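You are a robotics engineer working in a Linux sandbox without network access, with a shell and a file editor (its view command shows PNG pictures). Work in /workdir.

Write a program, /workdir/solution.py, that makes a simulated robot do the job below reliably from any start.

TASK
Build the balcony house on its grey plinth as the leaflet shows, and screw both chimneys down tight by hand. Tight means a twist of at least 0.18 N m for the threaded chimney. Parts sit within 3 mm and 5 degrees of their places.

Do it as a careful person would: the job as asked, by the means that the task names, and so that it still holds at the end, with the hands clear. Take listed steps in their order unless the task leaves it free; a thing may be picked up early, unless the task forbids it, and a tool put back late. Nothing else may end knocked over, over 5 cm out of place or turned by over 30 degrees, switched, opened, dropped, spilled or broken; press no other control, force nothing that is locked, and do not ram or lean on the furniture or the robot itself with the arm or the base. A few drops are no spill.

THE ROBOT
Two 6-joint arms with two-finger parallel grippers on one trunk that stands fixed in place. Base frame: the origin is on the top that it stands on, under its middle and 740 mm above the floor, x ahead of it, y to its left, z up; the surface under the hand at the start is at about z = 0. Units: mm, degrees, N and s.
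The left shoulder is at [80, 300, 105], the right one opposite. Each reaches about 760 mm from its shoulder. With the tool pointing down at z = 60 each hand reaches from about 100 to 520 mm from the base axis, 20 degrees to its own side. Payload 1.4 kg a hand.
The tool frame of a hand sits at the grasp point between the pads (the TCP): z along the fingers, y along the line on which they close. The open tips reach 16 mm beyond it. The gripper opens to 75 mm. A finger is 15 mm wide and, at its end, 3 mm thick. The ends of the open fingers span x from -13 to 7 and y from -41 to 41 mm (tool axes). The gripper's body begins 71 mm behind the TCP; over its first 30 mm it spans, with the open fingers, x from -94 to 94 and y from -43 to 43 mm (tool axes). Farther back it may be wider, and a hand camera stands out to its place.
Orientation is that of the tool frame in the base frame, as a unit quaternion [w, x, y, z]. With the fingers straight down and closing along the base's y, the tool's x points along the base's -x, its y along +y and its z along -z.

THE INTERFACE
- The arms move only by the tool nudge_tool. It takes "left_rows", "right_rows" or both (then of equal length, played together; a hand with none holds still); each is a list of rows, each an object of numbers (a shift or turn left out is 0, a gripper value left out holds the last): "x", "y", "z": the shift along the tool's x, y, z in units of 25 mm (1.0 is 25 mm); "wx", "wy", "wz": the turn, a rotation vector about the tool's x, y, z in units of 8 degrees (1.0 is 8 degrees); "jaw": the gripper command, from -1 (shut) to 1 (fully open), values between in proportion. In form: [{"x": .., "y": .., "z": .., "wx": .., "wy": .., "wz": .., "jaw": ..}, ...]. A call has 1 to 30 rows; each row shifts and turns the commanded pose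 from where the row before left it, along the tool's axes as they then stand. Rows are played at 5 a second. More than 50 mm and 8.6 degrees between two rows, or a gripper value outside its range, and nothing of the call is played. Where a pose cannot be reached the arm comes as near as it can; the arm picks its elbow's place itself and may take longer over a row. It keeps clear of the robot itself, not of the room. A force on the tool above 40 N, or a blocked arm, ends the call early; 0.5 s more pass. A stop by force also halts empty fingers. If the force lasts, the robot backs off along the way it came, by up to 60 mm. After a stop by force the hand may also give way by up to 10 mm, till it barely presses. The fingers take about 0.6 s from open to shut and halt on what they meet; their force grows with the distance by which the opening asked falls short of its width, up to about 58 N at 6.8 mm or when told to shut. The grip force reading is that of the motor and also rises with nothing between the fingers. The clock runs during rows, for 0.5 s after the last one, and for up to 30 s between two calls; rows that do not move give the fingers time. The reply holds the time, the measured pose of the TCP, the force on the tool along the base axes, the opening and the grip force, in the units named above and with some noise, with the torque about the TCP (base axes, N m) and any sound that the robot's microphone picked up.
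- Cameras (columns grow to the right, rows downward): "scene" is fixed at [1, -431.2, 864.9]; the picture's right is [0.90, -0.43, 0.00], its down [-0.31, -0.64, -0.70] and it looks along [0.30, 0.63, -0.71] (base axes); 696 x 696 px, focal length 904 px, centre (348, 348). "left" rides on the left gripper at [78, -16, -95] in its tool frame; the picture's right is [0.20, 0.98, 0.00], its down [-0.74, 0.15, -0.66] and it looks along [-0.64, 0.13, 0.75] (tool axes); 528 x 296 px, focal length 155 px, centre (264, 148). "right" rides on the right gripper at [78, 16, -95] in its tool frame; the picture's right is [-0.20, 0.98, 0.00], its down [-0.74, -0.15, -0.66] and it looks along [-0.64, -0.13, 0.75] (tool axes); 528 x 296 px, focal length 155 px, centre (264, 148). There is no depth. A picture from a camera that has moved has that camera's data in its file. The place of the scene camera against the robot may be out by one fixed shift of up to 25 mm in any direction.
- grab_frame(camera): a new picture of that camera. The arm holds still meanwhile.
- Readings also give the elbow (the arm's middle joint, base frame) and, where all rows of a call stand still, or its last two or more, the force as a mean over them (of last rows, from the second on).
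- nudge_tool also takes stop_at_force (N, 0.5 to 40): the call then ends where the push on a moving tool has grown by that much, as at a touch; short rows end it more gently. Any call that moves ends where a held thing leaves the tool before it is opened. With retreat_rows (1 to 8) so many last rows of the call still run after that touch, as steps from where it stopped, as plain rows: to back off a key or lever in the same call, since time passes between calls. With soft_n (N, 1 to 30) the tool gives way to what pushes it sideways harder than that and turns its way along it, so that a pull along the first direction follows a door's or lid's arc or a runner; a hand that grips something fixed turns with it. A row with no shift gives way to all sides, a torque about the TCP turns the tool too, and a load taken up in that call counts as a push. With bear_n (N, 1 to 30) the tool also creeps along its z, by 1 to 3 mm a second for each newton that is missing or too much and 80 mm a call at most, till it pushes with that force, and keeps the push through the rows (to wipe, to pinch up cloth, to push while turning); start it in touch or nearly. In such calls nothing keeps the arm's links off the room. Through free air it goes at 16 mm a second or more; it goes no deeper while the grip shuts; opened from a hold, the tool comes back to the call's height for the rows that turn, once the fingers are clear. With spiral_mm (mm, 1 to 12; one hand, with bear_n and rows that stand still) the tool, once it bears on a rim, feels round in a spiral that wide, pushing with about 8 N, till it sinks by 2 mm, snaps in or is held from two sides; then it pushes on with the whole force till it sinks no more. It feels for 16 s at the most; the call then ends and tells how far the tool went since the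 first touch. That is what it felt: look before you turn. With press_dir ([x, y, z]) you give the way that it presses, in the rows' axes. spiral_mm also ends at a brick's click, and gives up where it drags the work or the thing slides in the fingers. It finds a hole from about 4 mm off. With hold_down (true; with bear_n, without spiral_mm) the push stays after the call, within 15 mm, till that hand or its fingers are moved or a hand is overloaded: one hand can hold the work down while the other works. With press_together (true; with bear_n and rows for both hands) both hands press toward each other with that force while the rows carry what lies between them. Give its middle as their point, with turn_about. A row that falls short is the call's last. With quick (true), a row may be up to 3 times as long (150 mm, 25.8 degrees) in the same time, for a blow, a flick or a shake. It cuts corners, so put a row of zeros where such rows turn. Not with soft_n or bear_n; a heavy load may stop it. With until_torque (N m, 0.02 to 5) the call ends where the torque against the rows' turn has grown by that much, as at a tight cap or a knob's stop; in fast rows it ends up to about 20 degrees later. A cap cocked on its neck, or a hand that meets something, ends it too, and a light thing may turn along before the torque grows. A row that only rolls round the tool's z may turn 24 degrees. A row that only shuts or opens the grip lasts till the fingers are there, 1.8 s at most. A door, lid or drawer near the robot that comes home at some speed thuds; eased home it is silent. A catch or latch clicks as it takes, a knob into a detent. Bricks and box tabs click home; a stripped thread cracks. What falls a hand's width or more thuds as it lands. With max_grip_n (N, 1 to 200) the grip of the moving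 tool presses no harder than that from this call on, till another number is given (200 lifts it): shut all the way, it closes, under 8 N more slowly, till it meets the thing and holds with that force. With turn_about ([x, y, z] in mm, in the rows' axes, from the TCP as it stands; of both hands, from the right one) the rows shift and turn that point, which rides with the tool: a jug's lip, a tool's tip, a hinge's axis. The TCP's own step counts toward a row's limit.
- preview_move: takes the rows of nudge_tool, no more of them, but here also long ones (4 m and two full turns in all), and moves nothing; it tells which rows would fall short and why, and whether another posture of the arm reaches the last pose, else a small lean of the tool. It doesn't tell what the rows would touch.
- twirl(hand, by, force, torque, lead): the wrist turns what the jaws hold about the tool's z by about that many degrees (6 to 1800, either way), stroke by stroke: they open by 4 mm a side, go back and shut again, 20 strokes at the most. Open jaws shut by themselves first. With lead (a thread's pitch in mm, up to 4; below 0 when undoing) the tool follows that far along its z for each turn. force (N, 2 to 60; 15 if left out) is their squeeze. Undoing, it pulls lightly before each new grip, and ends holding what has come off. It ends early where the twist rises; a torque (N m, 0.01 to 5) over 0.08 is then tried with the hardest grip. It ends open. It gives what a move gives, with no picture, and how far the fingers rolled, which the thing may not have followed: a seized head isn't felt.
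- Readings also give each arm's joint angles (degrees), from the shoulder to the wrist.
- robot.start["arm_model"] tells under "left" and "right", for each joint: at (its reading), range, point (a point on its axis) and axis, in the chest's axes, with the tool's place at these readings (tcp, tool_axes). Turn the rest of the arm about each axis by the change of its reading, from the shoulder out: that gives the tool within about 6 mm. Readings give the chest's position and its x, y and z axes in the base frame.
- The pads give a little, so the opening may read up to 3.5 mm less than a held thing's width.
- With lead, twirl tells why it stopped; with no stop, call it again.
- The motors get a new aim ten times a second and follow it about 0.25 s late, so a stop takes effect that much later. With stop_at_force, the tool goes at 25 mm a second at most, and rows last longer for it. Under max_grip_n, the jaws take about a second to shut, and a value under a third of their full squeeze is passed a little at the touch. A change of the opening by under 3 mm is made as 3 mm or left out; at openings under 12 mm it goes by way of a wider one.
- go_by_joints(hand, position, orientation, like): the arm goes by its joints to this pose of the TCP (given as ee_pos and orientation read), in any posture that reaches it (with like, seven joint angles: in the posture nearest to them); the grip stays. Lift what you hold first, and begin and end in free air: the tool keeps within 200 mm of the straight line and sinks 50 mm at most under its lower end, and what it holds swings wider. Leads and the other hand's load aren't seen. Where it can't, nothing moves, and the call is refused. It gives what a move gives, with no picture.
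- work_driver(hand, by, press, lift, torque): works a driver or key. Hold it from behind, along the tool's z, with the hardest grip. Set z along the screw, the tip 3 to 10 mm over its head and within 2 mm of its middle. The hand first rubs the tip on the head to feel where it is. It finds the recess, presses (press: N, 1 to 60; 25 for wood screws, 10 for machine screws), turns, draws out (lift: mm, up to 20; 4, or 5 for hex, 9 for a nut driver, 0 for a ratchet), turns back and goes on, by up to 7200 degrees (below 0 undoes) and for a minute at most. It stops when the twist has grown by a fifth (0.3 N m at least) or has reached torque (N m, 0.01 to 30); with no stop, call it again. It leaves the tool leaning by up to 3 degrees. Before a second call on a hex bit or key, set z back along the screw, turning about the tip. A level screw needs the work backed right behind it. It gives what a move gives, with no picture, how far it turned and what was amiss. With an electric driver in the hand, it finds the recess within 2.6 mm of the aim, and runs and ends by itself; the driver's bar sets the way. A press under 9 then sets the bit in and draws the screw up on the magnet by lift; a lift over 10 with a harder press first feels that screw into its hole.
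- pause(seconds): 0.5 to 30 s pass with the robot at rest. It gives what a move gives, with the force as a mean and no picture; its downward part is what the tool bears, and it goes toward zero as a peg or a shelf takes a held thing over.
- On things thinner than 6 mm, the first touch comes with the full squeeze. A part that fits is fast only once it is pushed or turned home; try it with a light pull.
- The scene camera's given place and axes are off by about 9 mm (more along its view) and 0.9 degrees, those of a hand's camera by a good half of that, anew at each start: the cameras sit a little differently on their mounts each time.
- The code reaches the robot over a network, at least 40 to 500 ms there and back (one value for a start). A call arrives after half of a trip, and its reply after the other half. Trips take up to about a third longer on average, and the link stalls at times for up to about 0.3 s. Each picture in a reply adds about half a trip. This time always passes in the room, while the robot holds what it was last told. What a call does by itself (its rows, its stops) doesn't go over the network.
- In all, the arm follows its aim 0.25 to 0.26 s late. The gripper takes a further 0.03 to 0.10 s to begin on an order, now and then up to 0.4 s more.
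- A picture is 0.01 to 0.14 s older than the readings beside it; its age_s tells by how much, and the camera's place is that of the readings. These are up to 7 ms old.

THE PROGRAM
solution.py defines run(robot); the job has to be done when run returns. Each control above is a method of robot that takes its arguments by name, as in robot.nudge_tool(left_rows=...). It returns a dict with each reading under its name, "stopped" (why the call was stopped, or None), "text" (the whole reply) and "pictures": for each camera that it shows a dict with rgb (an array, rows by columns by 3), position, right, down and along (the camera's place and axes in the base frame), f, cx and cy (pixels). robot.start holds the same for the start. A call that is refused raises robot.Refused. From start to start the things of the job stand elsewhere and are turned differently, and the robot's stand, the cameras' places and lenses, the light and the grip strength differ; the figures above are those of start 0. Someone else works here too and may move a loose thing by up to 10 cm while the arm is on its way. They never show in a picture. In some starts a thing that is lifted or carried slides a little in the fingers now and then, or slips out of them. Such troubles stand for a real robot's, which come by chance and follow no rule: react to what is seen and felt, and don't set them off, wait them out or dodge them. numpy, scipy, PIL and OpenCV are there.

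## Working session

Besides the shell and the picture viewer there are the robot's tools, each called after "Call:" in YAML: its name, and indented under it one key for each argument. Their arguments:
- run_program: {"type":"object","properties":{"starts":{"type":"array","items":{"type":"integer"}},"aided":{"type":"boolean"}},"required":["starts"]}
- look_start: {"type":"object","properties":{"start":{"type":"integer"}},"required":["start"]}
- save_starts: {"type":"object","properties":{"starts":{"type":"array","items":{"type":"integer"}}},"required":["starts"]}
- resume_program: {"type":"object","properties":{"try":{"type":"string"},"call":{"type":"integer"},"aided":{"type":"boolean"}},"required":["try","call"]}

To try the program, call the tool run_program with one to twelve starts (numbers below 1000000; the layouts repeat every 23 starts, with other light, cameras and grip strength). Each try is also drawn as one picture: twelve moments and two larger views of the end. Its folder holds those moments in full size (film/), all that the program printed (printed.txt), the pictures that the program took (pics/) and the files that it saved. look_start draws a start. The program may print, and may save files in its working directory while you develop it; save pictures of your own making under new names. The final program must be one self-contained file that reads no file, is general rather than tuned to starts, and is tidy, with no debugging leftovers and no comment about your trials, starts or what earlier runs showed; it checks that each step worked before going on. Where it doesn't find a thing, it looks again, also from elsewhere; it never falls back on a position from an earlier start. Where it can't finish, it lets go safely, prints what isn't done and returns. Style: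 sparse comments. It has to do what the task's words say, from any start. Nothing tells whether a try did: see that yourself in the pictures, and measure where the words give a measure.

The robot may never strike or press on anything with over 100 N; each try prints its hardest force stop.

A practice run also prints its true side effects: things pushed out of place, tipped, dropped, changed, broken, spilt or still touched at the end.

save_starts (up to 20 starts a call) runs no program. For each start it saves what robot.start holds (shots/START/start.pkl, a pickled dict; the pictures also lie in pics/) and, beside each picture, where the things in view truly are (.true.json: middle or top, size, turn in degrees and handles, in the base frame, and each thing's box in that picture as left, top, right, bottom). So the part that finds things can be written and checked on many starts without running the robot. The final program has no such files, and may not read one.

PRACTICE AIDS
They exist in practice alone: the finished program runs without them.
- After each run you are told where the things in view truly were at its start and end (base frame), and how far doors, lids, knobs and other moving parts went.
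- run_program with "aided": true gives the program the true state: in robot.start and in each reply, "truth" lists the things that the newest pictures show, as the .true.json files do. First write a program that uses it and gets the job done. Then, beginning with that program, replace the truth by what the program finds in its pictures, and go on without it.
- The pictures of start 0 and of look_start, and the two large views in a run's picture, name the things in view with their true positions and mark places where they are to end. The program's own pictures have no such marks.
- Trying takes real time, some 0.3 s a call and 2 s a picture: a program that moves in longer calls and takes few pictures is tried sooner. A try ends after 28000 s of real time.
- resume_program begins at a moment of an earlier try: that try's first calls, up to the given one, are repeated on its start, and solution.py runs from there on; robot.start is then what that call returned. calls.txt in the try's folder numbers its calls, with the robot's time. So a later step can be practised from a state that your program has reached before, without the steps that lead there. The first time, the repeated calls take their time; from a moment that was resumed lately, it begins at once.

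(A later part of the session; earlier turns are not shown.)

```bash
cd /workdir && sed -n 280,530p src/plan.py
```

```text
        points = np.concatenate([points] + [apply_all(links[k], s[:, :3]) for k, s in LIMB_SPHERES[::-1]], 1)
        radii = np.concatenate([radii] + [s[:, 3] for _, s in LIMB_SPHERES[::-1]])
        height = (points[..., 2] - radii)[:, :-len(LIMB_SPHERES[0][1])].min(1) - ground
        height = height if ground else np.where(height > 0, AMPLE, height)
        off_axis = ((links[4] - links[0])[..., 3] * links[0][..., 0]).sum(1) - 70
        return np.array([own, height, off_axis, gaps(points, radii, obstacles)])

    def clearance(self, *args):
        return self.clearances(*args).min(0)

    def strain(self, arm, tools, opening, obstacles, rise=0.0):
        """The cost of coming down on tool poses from a height; infinite where it can't be done."""
        opening = np.broadcast_to(opening, tools.shape[:-2]).ravel()
        flat, costs = tools.reshape(-1, 4, 4), np.full(len(opening), np.inf)
        steep = np.nonzero(flat[:, 2, 2] < -math.cos(math.radians(MOST_LEAN)))[0]
        centres, radii, side = hand_spheres(arm.hand)
        obstacles, bulky = obstacles + arm_hulls(arm.other, rest_joints(arm.other)), centres[:, 2] < -70
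        for i in np.array_split(steep, len(steep) // 2000 + 1):
            i = i[(flat[i, 2, :3] @ centres.T + np.outer(flat[i, 2, 1] * opening[i], side) - radii).min(1) > -flat[i, 2, 3]]
            cost, least = np.zeros(len(i)), np.full(len(i), AMPLE)
            for height in np.roll(np.linspace(rise, 0, math.ceil(rise / 28) + 1), 1):
                q = arm.joints(backed(flat[i], height))
                cost = np.maximum(cost, 6 / (leeway(q).clip(0) + 2) + q[:, 1].clip(25) / 20 - 1.25
                                  + sum(9 * (abs(q - balk).max(1) < 10) for balk in arm.balks))
                alive = leeway(q) > 0
                if alive.any():
                    least[alive] = np.minimum(least[alive], self.clearance(arm, q[alive], opening[i[alive]], obstacles))
                i, cost, least = (x[alive & (least > 0)] for x in (i, cost, least))
            if len(i):
                among_clutter = -gaps(apply_all(flat[i], centres[bulky]), radii[bulky], self.clutter(), 0)
                costs[i] = cost + 8 / (least + 2) + 15 * (flat[i, 2, 2] + 0.55).clip(0) + 0.7 * among_clutter
        return costs.reshape(tools.shape[:-2])

    def low_route(self, arm, goal):
        """A way that keeps the held part level and near the free table, so that it can't fall far."""
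        load, obstacles, ends = carried(arm), self.obstacles(arm), np.array([arm.tool, goal])
        points, D = apply_all(ends, load), goal @ inv(arm.tool)
        (here, there), lows = points.mean(1) * (1, 1, 0), points[..., 2].min(1)
        levels = np.sort(np.r_[lows, np.arange(CARRY_HEIGHT, 285, 28)])
        swivel = math.degrees(math.atan2(D[1, 0] - D[0, 1], D[0, 0] + D[1, 1]))
        tilt = rotvec((rz(-swivel) @ D)[:3, :3])
        for yaw in (swivel, swivel - math.copysign(360, swivel)):
            last = int(max(norm(there - here) / 30, math.hypot(yaw, norm(tilt)) / 7.5)) + 2
            cells = np.intp(lattice(range(last + 1), range(-6, 7), range(len(levels)))).reshape(-1, 3)
            share = cells[:, :1] / last
            tools = rz(yaw * share[:, 0]) @ turned_about(0 * UP, tilt * share) @ arm.tool
            wanted = here + share * (there - here) + 28 * cells[:, 1:2] * unit(np.cross(UP, there - here))
            tools[:, :3, 3] = wanted - tools[:, :3, :3] @ load.mean(0)
            tools[:, 2, 3] = levels[cells[:, 2]] - (tools[:, 2, :3] @ load.T).min(1)
            q = arm.joints(tools)
            column = (cells[:, 0] % last == 0) & (cells[:, 1] == 0)
            cells, tools, q, column = (x[column | (leeway(q) > 0)] for x in (cells, tools, q, column))
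            first, final = (norm(cells - (k * last, 0, levels.searchsorted(lows[k]))).argmin() for k in (0, 1))
            free = self.clearance(arm, q, arm.width, obstacles + self.clutter(), 4, load) > 7
            free[column] = (self.clearance(arm, q[column], arm.width, obstacles) > -2) & (leeway(q[column]) > -4)
            cost = 1 + levels[cells[:, 2]].clip(0, 160) / 25 + 4 * (1 - gaps(apply_all(tools, load), 0, obstacles, 32).clip(0) / 32) * 3
            a, b = cKDTree(cells).query_pairs(1.8, output_type="ndarray").T
            jump = abs(q[a] - q[b]).max(1)
            length = (np.maximum(norm(tools[a, :3, 3] - tools[b, :3, 3]), 4 * jump) + 1) * (cost[a] + cost[b])
            for _ in range(8):
                open_ = free[a] & free[b] & (jump < 30)
                graph = coo_matrix((length[open_], (a[open_], b[open_])), (len(q), len(q)))
                onward, nodes = dijkstra(graph, False, final, True)[1], [first]
                while onward[nodes[-1]] >= 0:
                    nodes.append(onward[nodes[-1]])
                if nodes[-1] != final:
                    break
                hops = np.array([nodes[:-1], nodes[1:]])
                tight = self.clearance(arm, q[hops].mean(0), arm.width, obstacles, 0, load) < 5
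                hit = hops[tight & ~column[hops]]
                if not len(hit):
                    return np.concatenate([between(arm, *q[hop], 42, 8.2)[1:] for hop in hops.T] + [q[[final]]])
                free[hit] = False
        log("no low route")  # DEV
        return self.route(arm, arm.joints(goal))

    def route(self, arm, goal, opening=None):
        """A free way through joint space, with less room asked for near its ends."""
        obstacles, opening, load, ground = self.obstacles(arm), max(arm.width, opening or 0), carried(arm), self.unknown_height

        def room(q):
            return self.clearances(arm, q, opening, obstacles, ground, load)

        def free(a, b):
            q = between(arm, a, b, 14, 6)
            need = (at_ends[:, None] - 1.5 + 0.6 * norm(q[:, None] - ends)).min(2).clip(None, AMPLE - 0.1)
            return (room(q) >= need).all()

        ends = np.array([arm.q, goal])
        at_ends = room(ends)
        trees, link = ([[ends[0]]], [[ends[1]]]), list(ends) if free(*ends) else None
        for k in range(0 if link else 500):
            mine, theirs = trees[k % 2], trees[1 - k % 2]
            branch = mine[RANDOM.integers(len(mine))]
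            step = (RANDOM.normal(size=6) * (0.6, 0.6, 0.7, 0.9, 0.6, 1) - (0, 0.5, 0.4, 0, 0, 0)) * min(9 + k / 2, 30)
            via = (branch[-1] + step + (theirs[0][0] - branch[-1]) * RANDOM.uniform(0, 1, 6) ** 2)
            via = via.clip(np.maximum(LOW, (-120, -45, 30, -80, 10, -180)), HIGH - (2, 2, 2, 4, 10, 4))
            if room(via[None]).min() < AMPLE - 0.1 or not free(branch[-1], via):
                continue
            mine.append(branch + [via])
            near = sorted(theirs, key=lambda b: norm(b[-1] - via) + 15 * len(b))[:3]
            joined = next((mine[-1] + b[::-1] for b in near if free(via, b[-1])), None)
            if joined:
                link = joined[::-1] if k % 2 else joined
                break
        if link is None:
            raise Setback(f"no free way for the {arm.hand} arm")
        for k in range(len(link) - 2, 0, -1):
            if free(link[k - 1], link[k + 1]):
                del link[k]
        return np.concatenate([between(arm, a, b, 34, 8) for a, b in zip(link, link[1:])] + [ends[1:]])[1:]

    def travel(self, arm, goal, opening=None):
        arm.follow(self.route(arm, goal, opening), opening)

    def park(self, arm):
        if abs(arm.q - rest_joints(arm)).max() > 5:
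            self.travel(arm, rest_joints(arm))

    def use(self, arm):
        self.park(arm.other)
        return arm

    def free_places(self, part, count, spare):
        """Random places on the kit's strip with room all round: where to let go, where the part then rests, costs."""
        ways = [(T, T) for T in rests(part.name)[:None if spare else 1]]
        for T, rest in TIPPED.get(part.name, []) * spare:
            edge, rest = part.shape.corners[apply(T, part.shape.corners)[:, 2].argmin()], on_table(part.name, rest)
            ways += [(shift(apply(rest, edge) + 5 * UP) @ T @ shift(-edge), rest)] * 2
        ways = RANDOM.choice(np.array(ways), 1500)
        xy = RANDOM.uniform(*self.strip, (len(ways), 2))
        poses = (shift(np.c_[xy, np.zeros(len(xy))]) @ rz(RANDOM.uniform(0, 360, len(xy))))[:, None] @ ways
        luck = RANDOM.uniform(0, 15, len(poses))
        for k, stop in enumerate(self.chains.pop(part.name, [])):
            poses[k], luck[k] = stop[:2], 99
        points = apply_all(poses[:, 1], skin(part.name))
        tippy = (points[..., 2].max(1) / np.ptp(part.shape.corners, axis=0).min() - 1.6).clip(0)
        feet = [(shift(arm.foot), np.array([42, 100, 20]), 0) for arm in self.arms]
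        gap = gaps(points, 0, self.things([part]) + self.reserved + feet, 30)
        gap *= ((points[..., :2] > self.strip[0]) & (points[..., :2] < self.strip[1])).all((1, 2))
        best = np.argsort(-gap - luck)
        best = best[gap[best] > 12][:count]
        return poses[best, 0], poses[best, 1], ((30 - gap) / 6 + tippy)[best]

    def reach_costs(self, name, poses, obstacles, rise=TABLE_RISE, spare=False, ways=SQUARELY):
        """Costs by pose, arm, grasp and way of taking that grasp."""
        tools, openings, costs = takes(name, spare, ways)
        tools, top = poses[..., None, None, :, :] @ tools, apply_all(poses, SHAPES[name].corners)[..., 2].max(-1)
        costs = np.where(top[..., None, None] - tools[..., 2, 3] < TABLE_RISE - 35, costs, np.inf)
        return np.stack([costs + self.strain(arm, tools, openings, obstacles, rise) for arm in self.arms], -3)

    def blocker(self, part, pose, **how):
        """A loose part that keeps the hands from a pose."""
        near = sorted((p for p in self.loose() if p is not part), key=lambda p: norm(p.middle - pose[:3, 3]))
        for k, other in enumerate(near[:7]):
            if self.reach_costs(part.name, pose, self.things([part] + near[:k + 1]), **how).min() < np.inf:
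                return other
        raise Setback(f"neither hand can get at the {part.name} or its place")

    def next_leg(self, part, goal=None, rise=0.0, depth=0):
        """The next carry that brings a part nearer to its goal, or with none out of the way."""
        obstacles = self.things([part])
        if depth > 3:
            raise Setback(f"the {part.name} is hemmed in")
        if goal is not None and self.reach_costs(part.name, goal, obstacles, rise).min() == np.inf:
            return self.next_leg(self.blocker(part, goal, rise=rise), depth=depth + 1)
        for spare, ways in itertools.product((False, True)[part.upset:], (SQUARELY, ANYHOW)):
            start = self.reach_costs(part.name, part.world, obstacles, spare=spare, ways=ways)
            leg = start.min() < np.inf and self.first_leg(part, goal, rise, spare, ways, start)
            if leg:
                return leg
        return self.next_leg(self.blocker(part, part.world, spare=True, ways=ANYHOW), depth=depth + 1)

    def first_leg(self, part, goal, rise, spare, ways, start):
        """Tries ever more places to change the grasp at, till a short chain of carries is found."""
        reach = functools.partial(self.reach_costs, part.name, obstacles=self.things([part]), spare=spare)
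        count = np.clip((9000 if spare else 2500) * len(ways) // start[0].size, 6, 60)
        start = start + RANDOM.uniform(0, 2 * min(self.setbacks, 4), start.shape)
        stops = [Stop(part.world, part.world, np.inf, np.inf, start, start)]
        if goal is not None:
            arrive = reach(goal, rise=rise)
            arrive[self.arms.index(self.builder().other)] += 10
            stops.append(Stop(goal, goal, 0, 0, arrive, arrive))
        for batch in range(14):
            arrive, leave = (np.array([getattr(s, way).min(2).ravel() for s in stops]) for way in ("arrive", "leave"))
            legs = np.array([(arrive + row).min(1) for row in leave]) + LEG_COST + [s.cost for s in stops]
            to_go = np.array([s.to_go for s in stops])
            for _ in range(4):
                to_go = np.minimum(to_go, (legs + to_go).min(1))
            if to_go[0] < LEG_COST * (2.1 + 0.6 * batch if batch < 13 else 99):
                onward = (legs + to_go).argmin(1)
                n = onward[0]
                self.chains[part.name] = [stops[k] for k in (onward[n], onward[onward[n]]) if k > 1]
                (tools, widths, _), (tool, opening, _) = grasps(part.name, spare), takes(part.name, spare, ways)
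                a, g = divmod((leave[0] + arrive[n]).argmin(), len(tools))
                k, twin = start[a, g].argmin(), twins(part.name)[stops[n].arrive[a, g].argmin()]
                self.dbg = batch, to_go[0], k % len(ways), spare  # DEV
                return Leg(part, self.arms[a], tool[g, k], opening[g, k], tools[g], widths[g],
                           stops[n].place, stops[n].rest, twin, stops[n].place is goal)
            places, rested, costs = self.free_places(part, count, spare)
            for place, rest, cost, arrive in zip(places, rested, costs, reach(places)):
                leave = arrive if np.allclose(place, rest) else reach(rest)
                stops.append(Stop(place, rest, cost, 8 * LEG_COST * (goal is not None) + 8 * (rest[2, 2] < 0.9), arrive, leave))
        return None

    def builder(self):
        return min(self.arms, key=lambda arm: norm(arm.foot - self.plinth.middle))

    def handy(self, plinth, slack):
        out = plinth.world[:3, 3] - self.builder().foot
        skew = abs(wrap(heading(plinth.world[:, 1]) - heading(out)))
        return abs(skew - SITE_SKEW) < slack and abs(norm(out) - SITE_DISTANCE) < 35 + 2 * slack

    def shuts_in(self, site, without):
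        """Whether a house on that site would keep the hands from a part."""
        house = hulls("plinth", site) + [(site @ shift((0, 15, 140)), np.array([85, 57, 50]), 0)]
        near = [p for p in self.loose() if p not in without and norm(p.middle - site[:3, 3]) < 220]
        return any(self.reach_costs(p.name, p.world, self.things([p, *without]) + house, spare=p.upset, ways=ANYHOW).min() > 12
                   for p in sorted(near, key=lambda p: norm(p.middle - site[:3, 3])))

    def plan_drag(self, plinth):
        """A way to slide the plinth to a handy pose that disturbs few parts."""
        arm, here, n = self.builder(), plinth.world, 1500
        bearing = heading(here[:3, 3] - arm.foot) + RANDOM.normal(0, 10, n)
        distance, skew = SITE_DISTANCE + RANDOM.uniform(-40, 35, n), SITE_SKEW * RANDOM.choice(BOTH, n)
        slide = arm.foot + rz(bearing)[:, :3, 0] * distance[:, None] - here[:3, 3]
        swivel, share = wrap(bearing + skew - heading(here[:, 1])), np.linspace(0, 1, 13)
        bulge = RANDOM.normal(size=(n, 1, 3)) * (15, 15, 0) * np.sin(np.pi * share)[:, None]
        paths = shift(slide[:, None] * share[:, None] + bulge) @ here @ rz(
            swivel[:, None] * share ** RANDOM.uniform(1, 2, (n, 1)))
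        cost = abs(swivel) / 40 + (norm(slide) + norm(bulge).max(1) + distance) / 80
        movable = [p for p in self.loose() if not p.racked]
        for part in self.parts:
            if part is not plinth and part.parent is None:
                gap, at_first = sweep_gaps(paths[:, 1:], part), sweep_gaps(paths[:1, :1], part)[0]
                cost += (3 if part in movable else 100) * (gap < min(9, at_first - 1)) - gap / 30
        tools, widths, grasp_costs = grasps("plinth")
        for _ in range(60):
            path = paths[cost.argmin()]
            cost += 50 * (apart(path[-1], paths[:, -1]) < np.array([[12], [20]])).all(0)
            gone = [p for p in movable if sweep_gaps(path[None, 1:], p)[0] < 9]
            obstacles, opening = self.things([plinth, *gone]), opening_for(widths)
            total = grasp_costs + np.max([
                self.strain(arm, T @ tools, opening, obstacles + hulls("plinth", T), TABLE_RISE * (k in (0, len(path) - 1)))
                for k, T in enumerate(path)], 0)
            if total.min() < np.inf and not self.shuts_in(path[-1], [plinth, *gone]):
                return Drag(arm, tools[total.argmin()], widths[total.argmin()], path)
        raise Setback("found no way to turn the plinth")
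```

```bash
cd /workdir && cat src/find.py
```

```text
from see import *

# ---------------------------------------------------------------- finding things

STOCK = {"plinth": 1, "roof": 1, "floor": 1, "door": 1, "shutter": 2, "door rack": 1, "peg rack": 1,
         "leaflet": 2, "upper storey": 1, "ground storey": 1, "handrail": 1, "baluster": 4, "chimney": 2}
FIXTURES = ("door rack", "peg rack", "leaflet")
SYMMETRY = {"roof": 2, "handrail": 2, "door": 2, "shutter": 2, "door rack": 2, "peg rack": 2,
            "chimney": 8, "baluster": 24}
LOOKALIKES = [("ground storey", "upper storey"), ("door rack", "peg rack")]
PANELS = ("door", "shutter")
FACING_ROBOT = rz(-90)
RACK_FLOOR = 6.0
SIDES_DOWN = [rx(90), ry(90), rx(-90), ry(-90), rx(180)]
TOPPLED = {"ground storey": SIDES_DOWN, "upper storey": SIDES_DOWN, "door": SIDES_DOWN[:2],
           "shutter": SIDES_DOWN[:2], "floor": [rx(188.4), rx(90)], "baluster": [rx(90)],
           "roof": [rx(221.5), rx(180), ry(90)], "handrail": [rx(90)], "chimney": [rx(85.2), rx(180)]}


def twins(name):
    """The turns that leave a part looking the same."""
    return rz(np.linspace(0, 360, SYMMETRY.get(name, 1), endpoint=False))


def bottom(name, poses):
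    return (poses[..., 2, :3] @ SHAPES[name].corners.T).min(-1) + poses[..., 2, 3]


def on_table(name, poses):
    return raised(poses, -bottom(name, poses))


@functools.cache
def rests(name):
    """Poses in which a part may lie at the origin, the upright one first."""
    return on_table(name, np.array([np.eye(4), *TOPPLED.get(name, [])]))


def tipping(a, b):
    """The least turn from one direction to another, as a rotation vector."""
    return unit(np.cross(a, b)) * np.degrees(np.arccos(np.clip((a * b).sum(-1, keepdims=True), -1, 1)))


def turned_about(point, v):
    return shift(point) @ untwist(np.concatenate([0 * v, v], -1)) @ shift(-point)


class Part(Node):
    """A thing of the kit. Its base is the height that it rests at, or None if it is propped up."""

    def __init__(self, name, T, base=0.0):
        super().__init__(T, shape=SHAPES[name])
        self.name, self.base = name, base

    @property
    def racked(self):
        return self.base == RACK_FLOOR

    @property
    def upset(self):
        return bool(self.base is None or self.world[2, 2] < 0.9)

    def level(self, base):
        """The nearest pose in which the part would rest at that height."""
        T, ups = self.world, (rests(self.name)[:, None] @ twins(self.name))[..., 2, :3].reshape(-1, 3)
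        T = T @ turned_about(self.shape.middle, tipping(ups[(ups @ T[2, :3]).argmax()], T[2, :3]))
        return raised(on_table(self.name, T), base)

    def off(self, T):
        return norm(apply(T, self.shape.corners) - apply(self.world, self.shape.corners)).max()

    def loosen(self, slide, swivel, rise=0.25, tilt=0.15):
        """Sets the spread round the present pose, given along and across the table."""
        R = self.world[:3, :3] ** 2
        self.put(self.T, np.sqrt(np.square([(slide, slide, rise), (tilt, tilt, swivel)]) @ R).ravel())

    def ground(self, slide, swivel):
        """As loosen, round the pose in which the part rests."""
        if self.base is None:
            return self.loosen(slide, swivel, slide, swivel)
        self.loosen(slide, swivel)
        self.prior = self.level(self.base)

    def depth_in(self, other):
        """How deep the middles of this part's solids lie in another's."""
        p = apply(inv(other.world) @ self.world, (self.shape.low + self.shape.high) / 2)[:, None]
        return np.minimum(p - other.shape.low, other.shape.high - p).min(2).max()


def sightings(view, name, known):
    """Places on the table where a picture shows a part's paint that nothing known explains."""
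    shape = SHAPES[name]
    paint, step, height = shape.paint[0], max(3.0, shape.radius / 16), 16 if name == "plinth" else shape.middle[2]
    grid = lattice(np.arange(-60, 720, step), np.arange(-860, 860, step), [height])[:, :, 0]
    uv = view.project(grid)
    mass = lookup(view.paint_maps[paint], uv) / np.float32(255) * view.within(uv)
    mass[(mass < 0.4) | (norm(grid - view.eye) > min(0.15 * shape.radius, 3.2) * view.f)] = 0
    if name.endswith("rack"):
        mass *= np.any([norm(grid - k.middle) < 130 for k in known if k.name in PANELS], 0)
    hit = cast(view.eye, unit(grid[mass > 0] - view.eye), [*known, *view.robot_bodies])[1]
    mass[mass > 0] *= ~np.isin(hit, (paint, ROBOT, PAPER, STEEL))
    size = 0.3 * shape.radius / step
    peak = cv2.GaussianBlur(mass, (0, 0), size) - 0.8 * cv2.GaussianBlur(mass, (0, 0), 3 * size)
    i, j = np.nonzero((peak == cv2.dilate(peak, np.ones((int(2 * size) * 2 + 1,) * 2))) & (peak > 0.08))
    return [(peak[i[k], j[k]], grid[i[k], j[k]], view) for k in np.argsort(-peak[i, j])[:7]]


def gathered(seen, radius):
    """Joins sightings of the same place: spots with their views, the likeliest first."""
    while seen:
        peaks, spots = (np.array([s[k] for s in seen]) for k in (0, 1))
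        near = norm(spots[:, None] - spots) < radius
        group = near[(near @ peaks ** 2).argmax()]
        yield sorted((s[1:] for s, inside in zip(seen, group) if inside),
                     key=lambda s: norm(s[0] - s[1].eye) / s[1].f + 9 * (not best_views([s[1]], s[0], 1, 30)))
        seen = [s for s, inside in zip(seen, group) if not inside]


def guesses(matcher, name, spot, known):
    """The poses round a spot that suit one picture best."""
    shape, view, base = SHAPES[name], matcher.view, RACK_FLOOR * (name in PANELS)
    pixels = shape.radius * view.f / norm(spot - view.eye)
    blurs = (5.0, 2.4, 1.6) if pixels > 70 else (2.4, 1.6, 1.0) if pixels > 15 else (1.6, 1.0, 1.0)
    starts, swivel = raised(rz(np.arange(0, 360 / SYMMETRY.get(name, 1), 22.5)), base), 7
    starts = shift((spot - apply_all(starts, shape.middle[None])[:, 0]) * (1, 1, 0)) @ starts
    if name == "leaflet":
        offsets = lattice((-40, 10, 60), (-90, -30, 30, 90), [-spot[2]]).reshape(-1, 3)
        starts, swivel = shift(spot + offsets) @ FACING_ROBOT, 2.5
    found = []
    for T in starts:
        part = Part(name, T, base)
        part.loosen(min(2 + shape.radius / 7, 22), swivel)
        found.append((matcher.search([part], part, part.spread, known, blurs, 400), part))
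    found.sort(key=lambda f: -f[0])
    return [part for score, part in found[:3] if score > max(0.2, 0.75 * found[0][0])]


def rate(part, outlines, views, others, benefit=0.15):
    """Tells from 0 to 1 how well a part suits the pictures; None if they hardly show it."""
    edges, amount = agreement(outlines, part)
    if amount < 3 + part.shape.radius / 5:
        return None
    colour = colour_agreement(views, part, [k for k in others if k is not part])
    part.dbg = edges, colour, amount  # DEV
    return edges * min(1.0, benefit + colour)


def judge(part, views, known, slack=1.0):
    others = [k for k in known if k is not part]
    part.loosen(6, 6, *((6, 6) if part.base is None else (0.25 * slack ** 2, 0.15 * slack)))
    merit = rate(part, align(views, [part], [part], others), views, others)
    return 0.0 if merit is None or any(part.depth_in(k) > 3.5 for k in others) else merit


def best_views(views, point, count, rim=3):
    views = [v for v in views if v.within(v.project(point), rim)
             and cast(v.eye, unit([point - v.eye]), v.robot_bodies)[0][0] > norm(point - v.eye)]
    return sorted(views, key=lambda v: norm(point - v.eye) / v.f)[:count]


def lacking(name, known):
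    return STOCK[name] - sum(part.name == name for part in known)


def least_merit(name):
    return 0.3 if name == "leaflet" else 0.5


def best_reading(part, views, others, slack=1.0):
    """Tries a part as its lookalike and turned round; gives the merit and the best of them."""
    names = next((group for group in LOOKALIKES if part.name in group), [part.name])
    turns = [np.eye(4), rx(180)][:1 + part.upset]
    if part.name == "handrail":  # alike on both sides
        turns = turns[-1:] if part.world[2, 2] < 0 else turns[:1]
    if part.name not in (*SYMMETRY, "leaflet"):
        turns += [T @ rz(180) for T in turns]
    middle, rated = part.shape.middle, []
    for name, half_turn in itertools.product(names, turns):
        option = Part(name, part.T @ shift(middle) @ half_turn @ shift(-middle), part.base)
        merit = judge(option, views, others, slack)
        amount = sum(Outline(view, option, others).weight.sum() for view in views) if len(turns) > 1 else 1
        rated.append((merit * amount ** 0.5, merit, option))
    log("reading", part.name, [np.round(r[:2], 2) for r in rated], level=2)  # DEV
    first, second = (sorted(rated, key=lambda r: -r[0]) * 2)[:2]
    close = first is not second and second[0] > 0.75 * first[0]
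    upset = close and second[0] > first[0] * math.exp(0.15 * paint_lead(views, first[2], second[2], others))
    return (second if upset else first)[1:]


def at_rest(merit, part, views, others):
    """Takes a part as lying flat on the table or standing in its rack, if that suits the pictures as well."""
    for base in (RACK_FLOOR, 0.0) if part.name in PANELS and part.world[2, 2] > 0.9 else (0.0,):
        flat = Part(part.name, part.level(base), base)
        gap = part.off(flat.T)
        if gap < 2 or gap < 9 and judge(flat, views, others) > 0.92 * merit:
            return flat
    return part


def hunt(names, views, known, slack=1.0):
    """Adds to the known parts the upright ones of these kinds that one view shows and others bear out."""
    seen = {name: [] for name in names if lacking(name, known)}
    for view, name in itertools.product(views, seen):
        seen[name] += sightings(view, name, known)
    for name, shape in ((name, SHAPES[name]) for name in seen):
        for group in itertools.islice(gathered(seen[name], 8 + shape.radius / 2), lacking(name, known) + 3):
            for spot, view in group[:2 * bool(lacking(name, known))]:
                matcher, some = Matcher(view, shape.paint[0]), list(dict.fromkeys([view] + best_views(views, spot, 5)))
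                rated = [(judge(part, some[:3], known, slack), part) for part in guesses(matcher, name, spot, known)]
                merit, part = max(rated, key=lambda r: r[0], default=(0, None))
                if merit > 0.6 * least_merit(name):
                    merit, part = best_reading(part, some, known, slack)
                log("hunt", name, spot, len(group), merit, level=2)  # DEV
                if merit > least_merit(name) and lacking(part.name, known):
                    known.append(part)
                    break


def review(known, views):
    """Takes the best reading of each part, and drops what the views don't bear out."""
    rated = [best_reading(part, best_views(views, part.middle, 7), [k for k in known if k is not part])
             for part in known]
    known.clear()
    for merit, part in sorted(rated, key=lambda r: -r[0]):
        if merit > 0.8 * least_merit(part.name) and lacking(part.name, known):
            known.append(part)


# ---------------------------------------------------------------- finding a fallen part, however it lies

SKETCH_POINTS = 72


@functools.cache
def sketches(name):
    """A part's edges as seen from all round: the directions, and for each the points, tangents, weights and inner sides."""
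    part, k = Part(name, shift(300 * UP)), np.arange(140)
    cameras = shift(part.middle) @ rz(137.5 * k) @ ry(np.degrees(np.arccos(1 - (k + 0.5) / 70))) @ shift(-330 * UP)
    picture, rows = dict(rgb=np.zeros((200, 200, 3)), f=2200 / part.shape.radius ** 0.5, cx=100, cy=100), []
    for camera in cameras:
        o = Outline(View(picture, Node(camera)), part)
        some = np.resize(np.argsort(-o.weight * RANDOM.uniform(0.3, 1, len(o.weight))), SKETCH_POINTS)
        rows.append(np.c_[o.points, o.along, o.weight, o.inward][some].T)
    return -cameras[:, :3, 2], np.float32(rows)


class Clues:
    """What one picture shows of a missing part round a point: edges, and paint that nothing known explains."""

    def __init__(self, view, name, point, known):
        self.view, self.name, self.scale = view, name, view.f / norm(point - view.eye)
        uv = lattice(*(np.arange(1.5, n, 3) for n in view.size)).swapaxes(0, 1)
        depth, hit = (cv2.resize(np.float32(a).reshape(uv.shape[:2]), view.size, interpolation=cv2.INTER_NEAREST)
                      for a in cast(view.eye, view.rays(uv.reshape(-1, 2)), [*known, *view.robot_bodies])[:2])
        areas = [view.paint_maps[paint] / np.float32(255) * cv2.erode(np.float32(~np.isin(hit, (paint, ROBOT, PAPER))), None)
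                 for paint in dict.fromkeys(SHAPES[name].paint) if paint != DARK]
        self.area, self.depth = sum(areas), depth
        self.field = cv2.merge([view.grain, *(cv2.Sobel(areas[0], -1, *d, scale=0.4) for d in ((1, 0), (0, 1)))])

    def votes(self, points):
        uv = self.view.project(points)
        shown = self.view.within(uv) & (norm(points - self.view.eye) < lookup(self.depth, uv, cv2.INTER_NEAREST) + 5)
        return np.array([lookup(self.area, uv) * shown, shown])

    def scores(self, poses, blur, count):
        """For each pose, the sums of edges met, of paint met and of edges in sight."""
        view, blur, out = self.view, max(1.0, blur * self.scale), []
        field = cv2.GaussianBlur(self.field, (0, 0), blur) * blur
        directions, drawings = sketches(self.name)
        middle = np.float32(SHAPES[self.name].middle)[:, None]
        for C in np.array_split(np.float32(inv(view.node.world) @ poses), len(poses) // 1500 + 1):
            drawing = drawings[((inv(C)[:, :3, 3] - middle.T) @ directions.T).argmax(1), :, :count]
            p, t = C[:, :3, :3] @ drawing[:, :3] + C[:, :3, 3:], C[:, :3, :3] @ drawing[:, 3:6]
            inner = 0.65 * p + 0.35 * (C[:, :3, :3] @ middle + C[:, :3, 3:])
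            x, within = (c[:, :2] / np.maximum(c[:, 2:], 1) for c in (p, inner))
            uv, within = (c.swapaxes(1, 2) * np.float32(view.f) + np.float32(view.centre) for c in (x, within))
            du, dv = (t[:, :2] - x * t[:, 2:]).swapaxes(0, 1)
            found, length = lookup(field, uv), du * du + dv * dv + 1e-6
            edges = ((found[..., 0] * (dv * dv - du * du) - 2 * found[..., 1] * du * dv) / length
                     + (found[..., 3] * du - found[..., 2] * dv) * drawing[:, 7] / np.sqrt(length))
            shown = view.within(uv) & (np.sqrt((p * p).sum(1)) < lookup(self.depth, uv, cv2.INTER_NEAREST) + 5)
            weight = drawing[:, 6] * shown / drawing[:, 6].sum(1, keepdims=True)
            out.append([(weight * value).sum(1) for value in (edges, lookup(self.area, within), 1)])
        return np.concatenate(out, 1)


def scatter(name, point, clues, known, duds, count=30000):
    """Random poses lying on whatever is under them, most of them where the pictures show stray paint."""
    shape, cell = SHAPES[name], 4.0
    span = np.arange(-280, 281, cell)
    grid, above = lattice(span, span, [0])[:, :, 0] + point * (1, 1, 0), point + 9000 * UP
    rays = unit(grid - above)
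    relief = (above[2] + rays[..., 2] * cast(above, rays.reshape(-1, 3), known)[0].reshape(len(span), -1)).clip(0)
    odds = 0
    for height in {round(h / 8) * 8 for h in apply_all(rests(name), shape.middle[None])[:, 0, 2]}:
        paint, shown = sum(clue.votes(grid + (relief + height)[..., None] * UP) for clue in clues)
        odds = np.maximum(odds, paint / (shown + 1))
    odds = odds * (abs(grid[..., :2] - (310, 0)) < (370, 850)).all(2)
    for dud in duds:
        odds = odds * (norm(grid - dud * (1, 1, 0)) > 10 + shape.radius / 2)
    odds = (odds ** 3 * np.exp(-(norm(grid - point) / 200) ** 2)).ravel() + 1e-9
    spots = grid.reshape(-1, 3)[RANDOM.choice(len(odds), count, p=odds / odds.sum())]
    spots += RANDOM.normal(size=(count, 3)) * (1, 1, 0) * (2 + shape.radius / 8)
    tilts = RANDOM.normal(size=(count, 3)) * RANDOM.choice((0, 0, 0, 10, 25, 70), (count, 1))
    poses = rz(RANDOM.uniform(0, 360, count)) @ RANDOM.choice(rests(name), count) @ turned_about(shape.middle, tilts)
    poses = on_table(name, shift(spots - apply_all(poses, shape.middle[None])[:, 0]) @ poses)
    lift = np.zeros(count)
    for corner in sketches(name)[1][::3, :3, 0]:
        p = poses[:, :3, :3] @ corner + poses[:, :3, 3]
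        i, j = np.rint((p - grid[0, 0])[:, :2].T / cell).astype(int).clip(0, len(span) - 1)
        lift = np.maximum(lift, relief[i, j] - p[:, 2])
    return raised(poses, lift * (np.arange(count) % 4 > 0))


def locate(name, point, views, known, duds=(), guess=None):
    """The pose round a point that suits all the pictures best: its merit and the part."""
    shape, clues = SHAPES[name], [Clues(view, name, point, known) for view in views]

    def score(poses, blur, count):
        edges, paint, shown = sum(clue.scores(poses.reshape(-1, 4, 4), blur, count) for clue in clues)
        return (edges / (shown + 1) * (0.25 + paint / (shown + 0.5))).reshape(poses.shape[:-2])

    poses, size = scatter(name, point, clues, known, duds), 1.5 + shape.radius / 9
    scores = score(poses, size, 30)
    for keep, tries, share in ((250, 24, 1), (120, 30, 0.85), (60, 50, 0.7), (30, 70, 0.5), (16, 90, 0.35), (10, 120, 0.25)):
        poses, blur = poses[np.argsort(-scores)[:keep]], share * size
        steps = RANDOM.normal(size=(2, keep, tries, 3)) * np.linspace(0, blur, tries)[:, None]
        poses = shift(steps[0]) @ poses[:, None] @ turned_about(shape.middle, steps[1] * 85 / shape.radius)
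        scores = score(poses, blur, SKETCH_POINTS)
        poses, scores = poses[np.arange(keep), scores.argmax(1)], scores.max(1)
    rated = []
    for part in [Part(name, T, None) for T in poses[np.argsort(-scores)]] + [guess] * bool(guess):
        if part is guess or len(rated) < 3 and all(norm(part.middle - other.middle) > 4 for _, other in rated):
            near = best_views(views, part.middle, 7)
            merit, part = best_reading(part, near, known)
            rated.append((float(merit * min(1, len(near) / 3 + 0.1)), part))
    log("locate", name, np.sort(scores)[::-3], [(round(m, 2), p.middle.round()) for m, p in rated], level=2)  # DEV
    return max(rated, key=lambda r: r[0])
def log(*a, level=1): pass  # DEV
def snap(*a): pass  # DEV
def record(*a): pass  # DEV
```

```bash
cd /workdir && cat src/arm.py src/parts.py
```

```text
from find import *

# ---------------------------------------------------------------- the arms

# True less read: joint zeros, sag per N m, the camera's mount, the foot's place, joint 1's play.
ERROR_MEAN = np.r_[np.zeros(6), 0, 0.04, 0.05, 0.3, 0.85, 0, np.zeros(6), 0, 0, 0, 0, -1, 0, 0.15]
ERROR_SPREAD = np.r_[1, 1, 1, 2.5, 2.5, 2.5, 0.01, 0.03, 0.07, 0.12, 0.3, 0.01,
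                     4, 4, 4, 0.6, 0.6, 0.6, 10, 4, 4, 0.4, 0.5, 0.1, 0.04]
FRICTION_BAND = np.array([0.24, 0.48, 0.58, 0.42, 0.38, 0.42])
FULLY_OPEN = 75.0


class Setback(Exception):
    """A step did not work out; the job goes on from what is seen next."""


class Arm:
    """One arm. Its poses are true ones, converted to and from readings by an error model."""

    def __init__(self, robot, hand):
        self.robot, self.hand, self.foot = robot, hand, foot(hand)
        self.error, self.node = ERROR_MEAN.copy(), Node(np.eye(4))
        self.expected, self.certainty = ERROR_MEAN.copy(), np.diag(ERROR_SPREAD ** -2)
        self.swing, self.q, self.held, self.other, self.balks = 0.0, None, None, None, []
        self.note(robot.start)
        self.aim, self.sag, self.doubt = self.q, np.zeros(6), np.ones(6)
        self.given_mount = inv(fk(hand, self.q)) @ camera_pose(robot.start["pictures"][hand])

    def model(self, q, swing=0.0, error=None):
        e = self.error if error is None else error
        q = q + e[:6] + e[6:12] * gravity_moments(self.hand, q)
        q[..., 0] -= e[24] * swing
        return self.stand(e) @ np.array(frames(self.hand, q))

    def stand(self, error):
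        return shift(self.foot) @ untwist(error[18:24]) @ shift(-self.foot)

    def mount(self, error=None):
        return self.given_mount @ untwist((self.error if error is None else error)[12:18])

    def joints(self, T):
        q = ik(self.hand, inv(self.stand(self.error)) @ T) - self.error[:6]
        q[..., 0] += self.error[24] * self.swing
        return q - self.error[6:12] * gravity_moments(self.hand, q)

    @property
    def tool(self):
        return self.node.T

    def bodies(self):
        links = self.model(self.q)
        return [Node(links[k], shape=shape) for k, shape in LIMB_SHAPES.items()] + [
            Node(self.tool, shape=hand_shape(round(self.width), 2.5))]

    def note_pose(self, reading):
        q = ik(self.hand, reading)
        if self.q is not None:
            self.swing = float(np.clip(self.swing + (q[0] - self.q[0]) / 0.15, -1, 1))
        self.q = q
        self.node.T = self.model(q, self.swing)[-1]

    def note(self, reply):
        self.width = float(reply[self.hand + "_gripper_width"])
        self.squeeze = float(reply[self.hand + "_grip_force"])
        self.torque = np.array(reply[self.hand + "_wrist_torque"])
        reading = shift(reply[self.hand + "_ee_pos"])
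        reading[:3, :3] = Rotation.from_quat(np.roll(reply[self.hand + "_orientation"], -1)).as_matrix()
        self.note_pose(reading)
        self.reply, self.force = reply, np.array(reply[self.hand + "_force"])  # DEV

    def send(self, rows, **options):
        """Plays rows; tells whether they were cut short. A stop ends both arms' aims where they stand."""
        for k in range(0, len(rows), 30):
            reply = self.robot.nudge_tool(**{self.hand + "_rows": rows[k:k + 30]}, **options)
            self.note(reply)
            record(self, len(rows))  # DEV
            if reply["stopped"]:
                self.other.note(reply)
                self.other.aim = self.other.q
            if reply["stopped"] or "out of reach" in reply["text"]:
                self.aim = self.q
                return True
        return False

    def play(self, path, opening=None, touching=False, slack=2.0, **options):
        """Runs through joint readings, aiming beyond them by what friction and weight hold back."""
        path = np.r_[[self.q], np.clip(path, LOW + 1, HIGH - 1.2)]
        lead = (self.aim - self.q - self.sag).clip(-slack * FRICTION_BAND, slack * FRICTION_BAND)
        aims, run = [fk(self.hand, self.aim)], np.zeros(6)
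        for before, q in zip(path, path[1:]):
            way, run = np.sign(q - before), (run + q - before).clip(-0.8, 0.8)
            share = abs(q - before) / np.where(way * lead < FRICTION_BAND, 0.25, 1.5)
            lead = lead + (way * FRICTION_BAND - lead) * np.minimum(share, 1)
            self.aim = q + self.sag + lead
            aim = fk(self.hand, self.aim)
            distance, angle = apart(aims[-1], aim)
            aims += list(straight(aims[-1], aim, 45)[1:]) if distance > 48 or angle > 8.4 else [aim]
        steps = twist(inv(np.array(aims[:-1])) @ np.array(aims[1:])) / (25, 25, 25, 8, 8, 8)
        rows = [dict(zip(("x", "y", "z", "wx", "wy", "wz"), step)) for step in steps.tolist()]
        if opening is not None:
            rows[0]["jaw"] = self.jaw_value(opening)
        self.wanted = path[-1]  # DEV
        stopped = self.send(rows, **options)
        lag = path[-1] - self.q
        if not stopped and not touching and abs(lag).max() < 2:
            gain = (abs(run) > 0.7) * self.doubt / (self.doubt + 1)
            self.sag, self.doubt = (self.sag + gain * lag).clip(-1.5, 1.5), self.doubt * (1 - gain) + 0.03
        return stopped

    def balk(self, goal):
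        self.balks.append(goal)
        raise Setback(f"the {self.hand} arm was held up")

    def follow(self, path, opening=None):
        if self.play(path, opening) or abs(self.q - path[-1]).max() > 6:
            self.balk(path[-1])
        distance, angle = apart(*fk(self.hand, np.array([self.q, path[-1]])))
        if distance > 16 or angle > 3:
            log("aim reset", distance, angle)  # DEV
            self.aim = self.aim + self.q - path[-1]

    @staticmethod
    def jaw_value(opening):
        return float(np.clip(2 * opening / FULLY_OPEN - 1, -1, 1))

    def jaws(self, opening):
        self.send([{"jaw": self.jaw_value(opening)}])

    def load(self, part):
        self.held, self.sag, self.doubt = part, np.zeros(6), np.array([0.1, 1, 1, 1, 0.5, 0.2]) * (1 if part else 0.3)

    def ease(self):
        self.play([self.q], slack=0)

    def line(self, T, step=20.0, **options):
        return self.play(self.joints(straight(self.tool, T, step)[1:]), **options)

    def settle(self, T, within=0.7, step=20.0):
        """Goes straight to a pose and works off what friction and load leave over."""
        goal, beyond = T, np.zeros(3)
        for again in range(6):
            stopped = self.line(shift(beyond) @ goal, step)
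            miss = (T - self.tool)[:3, 3]
            miss[2] -= miss[2].clip(-1.5, 1.5)
            askew = apart(self.tool, T)[1] > 0.6 + within / 2
            if stopped or norm(miss) > 14 or norm(miss * (1, 1, 0.7)) < within and not askew:
                break
            goal = T if askew else shift(miss) @ self.tool
            beyond = (beyond + 0.6 * miss * (abs(miss) > 2.5) * bool(again)).clip(-4, (4, 4, 8))
        if stopped or norm(miss) > 5:
            self.balk(self.joints(T))
from solid import *

# ---------------------------------------------------------------- the kit and the robot's body

PEG_X = (-54, -18, 18, 54)


def storey(height, slots, half, frame, paint):
    solids = [box(WHITE, -70, 70, -10.5, 23.3, 0, height)]
    walls = [-70] + [x + k * half for x in slots for k in BOTH] + [70]
    solids += [box(WHITE, a, b, -20, -10.5, 0, height) for a, b in zip(walls[::2], walls[1::2])]
    for x in slots:
        solids.append(box(paint, x - half, x + half, -20, -10.5, 0, 4.7))
        solids += [box(paint, x + k * frame, x + k * (frame + 8), -23.3, -20, 0, height - 0.8)
                   for k in BOTH]
    return solids + [hole(45 * k, 0.3, z, 4.2) for k in BOTH for z in (0, height)]


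def panel(paint, half, pane, sill):
    return [box(paint, -half, half, -4, 4, 0, 62.8)] + [
        patch(DARK, 1.3 * k, pane * k, y, sill, 57) for k in BOTH for y in (-4, 4)]


SOLIDS = {
    "plinth": [box(STONE, -84.7, 84.7, -59.7, 59.7, 0, 19.7)]
    + [drum(STEEL, 45 * k, 28, 19.7, 212, 2.9) for k in BOTH]
    + [box(BLUE, 68 * k - 4.2, 68 * k + 4.2, -36.2, -27.8, 19.7, 90) for k in BOTH],
    "ground storey": storey(70, [0], 18.5, 15, BLUE)
    + [patch(RED, 23 * k, 70 * k, -20, 0, 20) for k in BOTH]
    + [patch(BLUE, 34.3 * k, 55.7 * k, -20, 30, 55) for k in BOTH],
    "door": panel(GREEN, 18, 11.8, 40.2),
    "floor": [box(BROWN, -78, 78, -27.5, 47.5, 0, 6.8), box(BROWN, -78, 78, -47.5, -27.5, 0, 17.8)]
    + [hole(45 * k, 22.5, z, 4.6) for k in BOTH for z in (0, 6.8)]
    + [hole(x, -37.5, 17.8, 4.8) for x in PEG_X],
    "upper storey": storey(72, [-30, 30], 14.5, 11, RED),
    "shutter": panel(YELLOW, 14, 8.9, 43),
    "baluster": [drum(BLUE, 0, 0, *d, sides=12) for d in (
        (0, 10, 3.8), (10, 13.5, 6.3), (13.5, 19, 4.4, 6.2), (19, 29.3, 6.2, 4.4),
        (29.3, 32, 6.3), (32, 39.4, 2.9))],
    "handrail": [box(RED, -70, 70, -8, 8, 0, 10.8)] + [hole(x, 0, z, 4) for x in PEG_X for z in (0, 10.8)],
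    "roof": [beam(CLAY, -88, 88, [(-46, 0), (46, 0), (46, 5), (11, 21.5), (-11, 21.5), (-46, 5)]),
             box(CLAY, -88, 88, -11, 11, 20, 36)] + [hole(45 * k, 0, z, 4) for k in BOTH for z in (0, 36)],
    "chimney": [drum(WHITE, 0, 0, *d, sides=8) for d in (
        (0, 24, 10.1), (24, 26.8, 12.1), (26.8, 30, 12.1, 5.8))] + [hole(0, 0, z, 5.4) for z in (0, 30)],
    "door rack": [box(WOOD, -85, 85, -15, 15, 0, 17.8)],
    "peg rack": [box(WOOD, -85, 85, -14, 14, 0, 15)]
    + [hole(x, 0, 15, 5) for x in (-63, -21, 21, 63)],
    "leaflet": [beam(PAPER, -210, 210, [(-96.5, 0), (-94, 0), (39, 264), (37, 265)]),
                box(PAPER, -210, 210, -90, 96.5, 0, 1.5)],
}
SHAPES = {name: Shape(solids) for name, solids in SOLIDS.items()}

# Sections of a finger from its tip back: z, least x, inner and outer y.
FINGER = np.array([(14.6, -4.4, 0, 2.75), (3.6, -16, 0.4, 4.8), (-11.8, -29.3, 0.95, 7.6),
                   (-51.2, -63.5, 3.4, 24.2), (-62, -100, 4.1, 26)])
FINGER_FACE = 5.8
# Capsules round the arm: frame, two ends, radius.
LIMBS = [(0, (0, 0, -85), (5, 0, -30), 45), (1, (0, -16, 0), (0, 16, 0), 40),
         (1, (0, 0, 40), (0, 0, 230), 35), (2, (0, -16, 0), (0, 16, 0), 40),
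         (2, (-55, -16, 20), (-55, 16, 20), 36), (2, (-52, 0, 40), (0, 0, 250), 31),
         (3, (0, -12, 0), (0, 12, 0), 34), (3, (-70, 0, 72), (0, 0, 72), 34),
         (3, (-10, 0, 20), (-10, 0, 60), 34), (5, (0, 0, 0), (0, 0, 65), 30)]
MAST = [((-12, 0, 0), (-12, 0, 35), 66), ((-15, 0, 60), (-165, 0, 580), 36),
        ((-155, 0, 600), (-145, 0, 740), 60)]


@functools.lru_cache(8)
def hand_shape(width, rim):
    half = width / 2
    solids = [box(ROBOT, -102, 8 + rim, -max(43, half + 26 + rim), max(43, half + 26 + rim), -130, -64 + rim)]
    for k in BOTH:
        rings = [np.array([(x - rim, a - rim, z), (FINGER_FACE + rim, a - rim, z),
                           (FINGER_FACE + rim, b + rim, z), (x - rim, b + rim, z)]) + (0, half, rim)
                 for z, x, a, b in FINGER]
        solids += [(ROBOT, a * (1, k, 1), b * (1, k, 1), "sharp") for a, b in zip(rings, rings[1:])]
    return Shape(solids)


LIMB_SHAPES = {k: Shape([limb(a, b, r + 3) for j, a, b, r in LIMBS if j == k]) for k in (0, 1, 2, 3, 5)}
LIMB_SHAPES[6] = Shape([box(ROBOT, -15, 100, -36, 36, -135, -104)])
MAST_BODY = Node(np.eye(4), shape=Shape([limb(*m) for m in MAST]))
```

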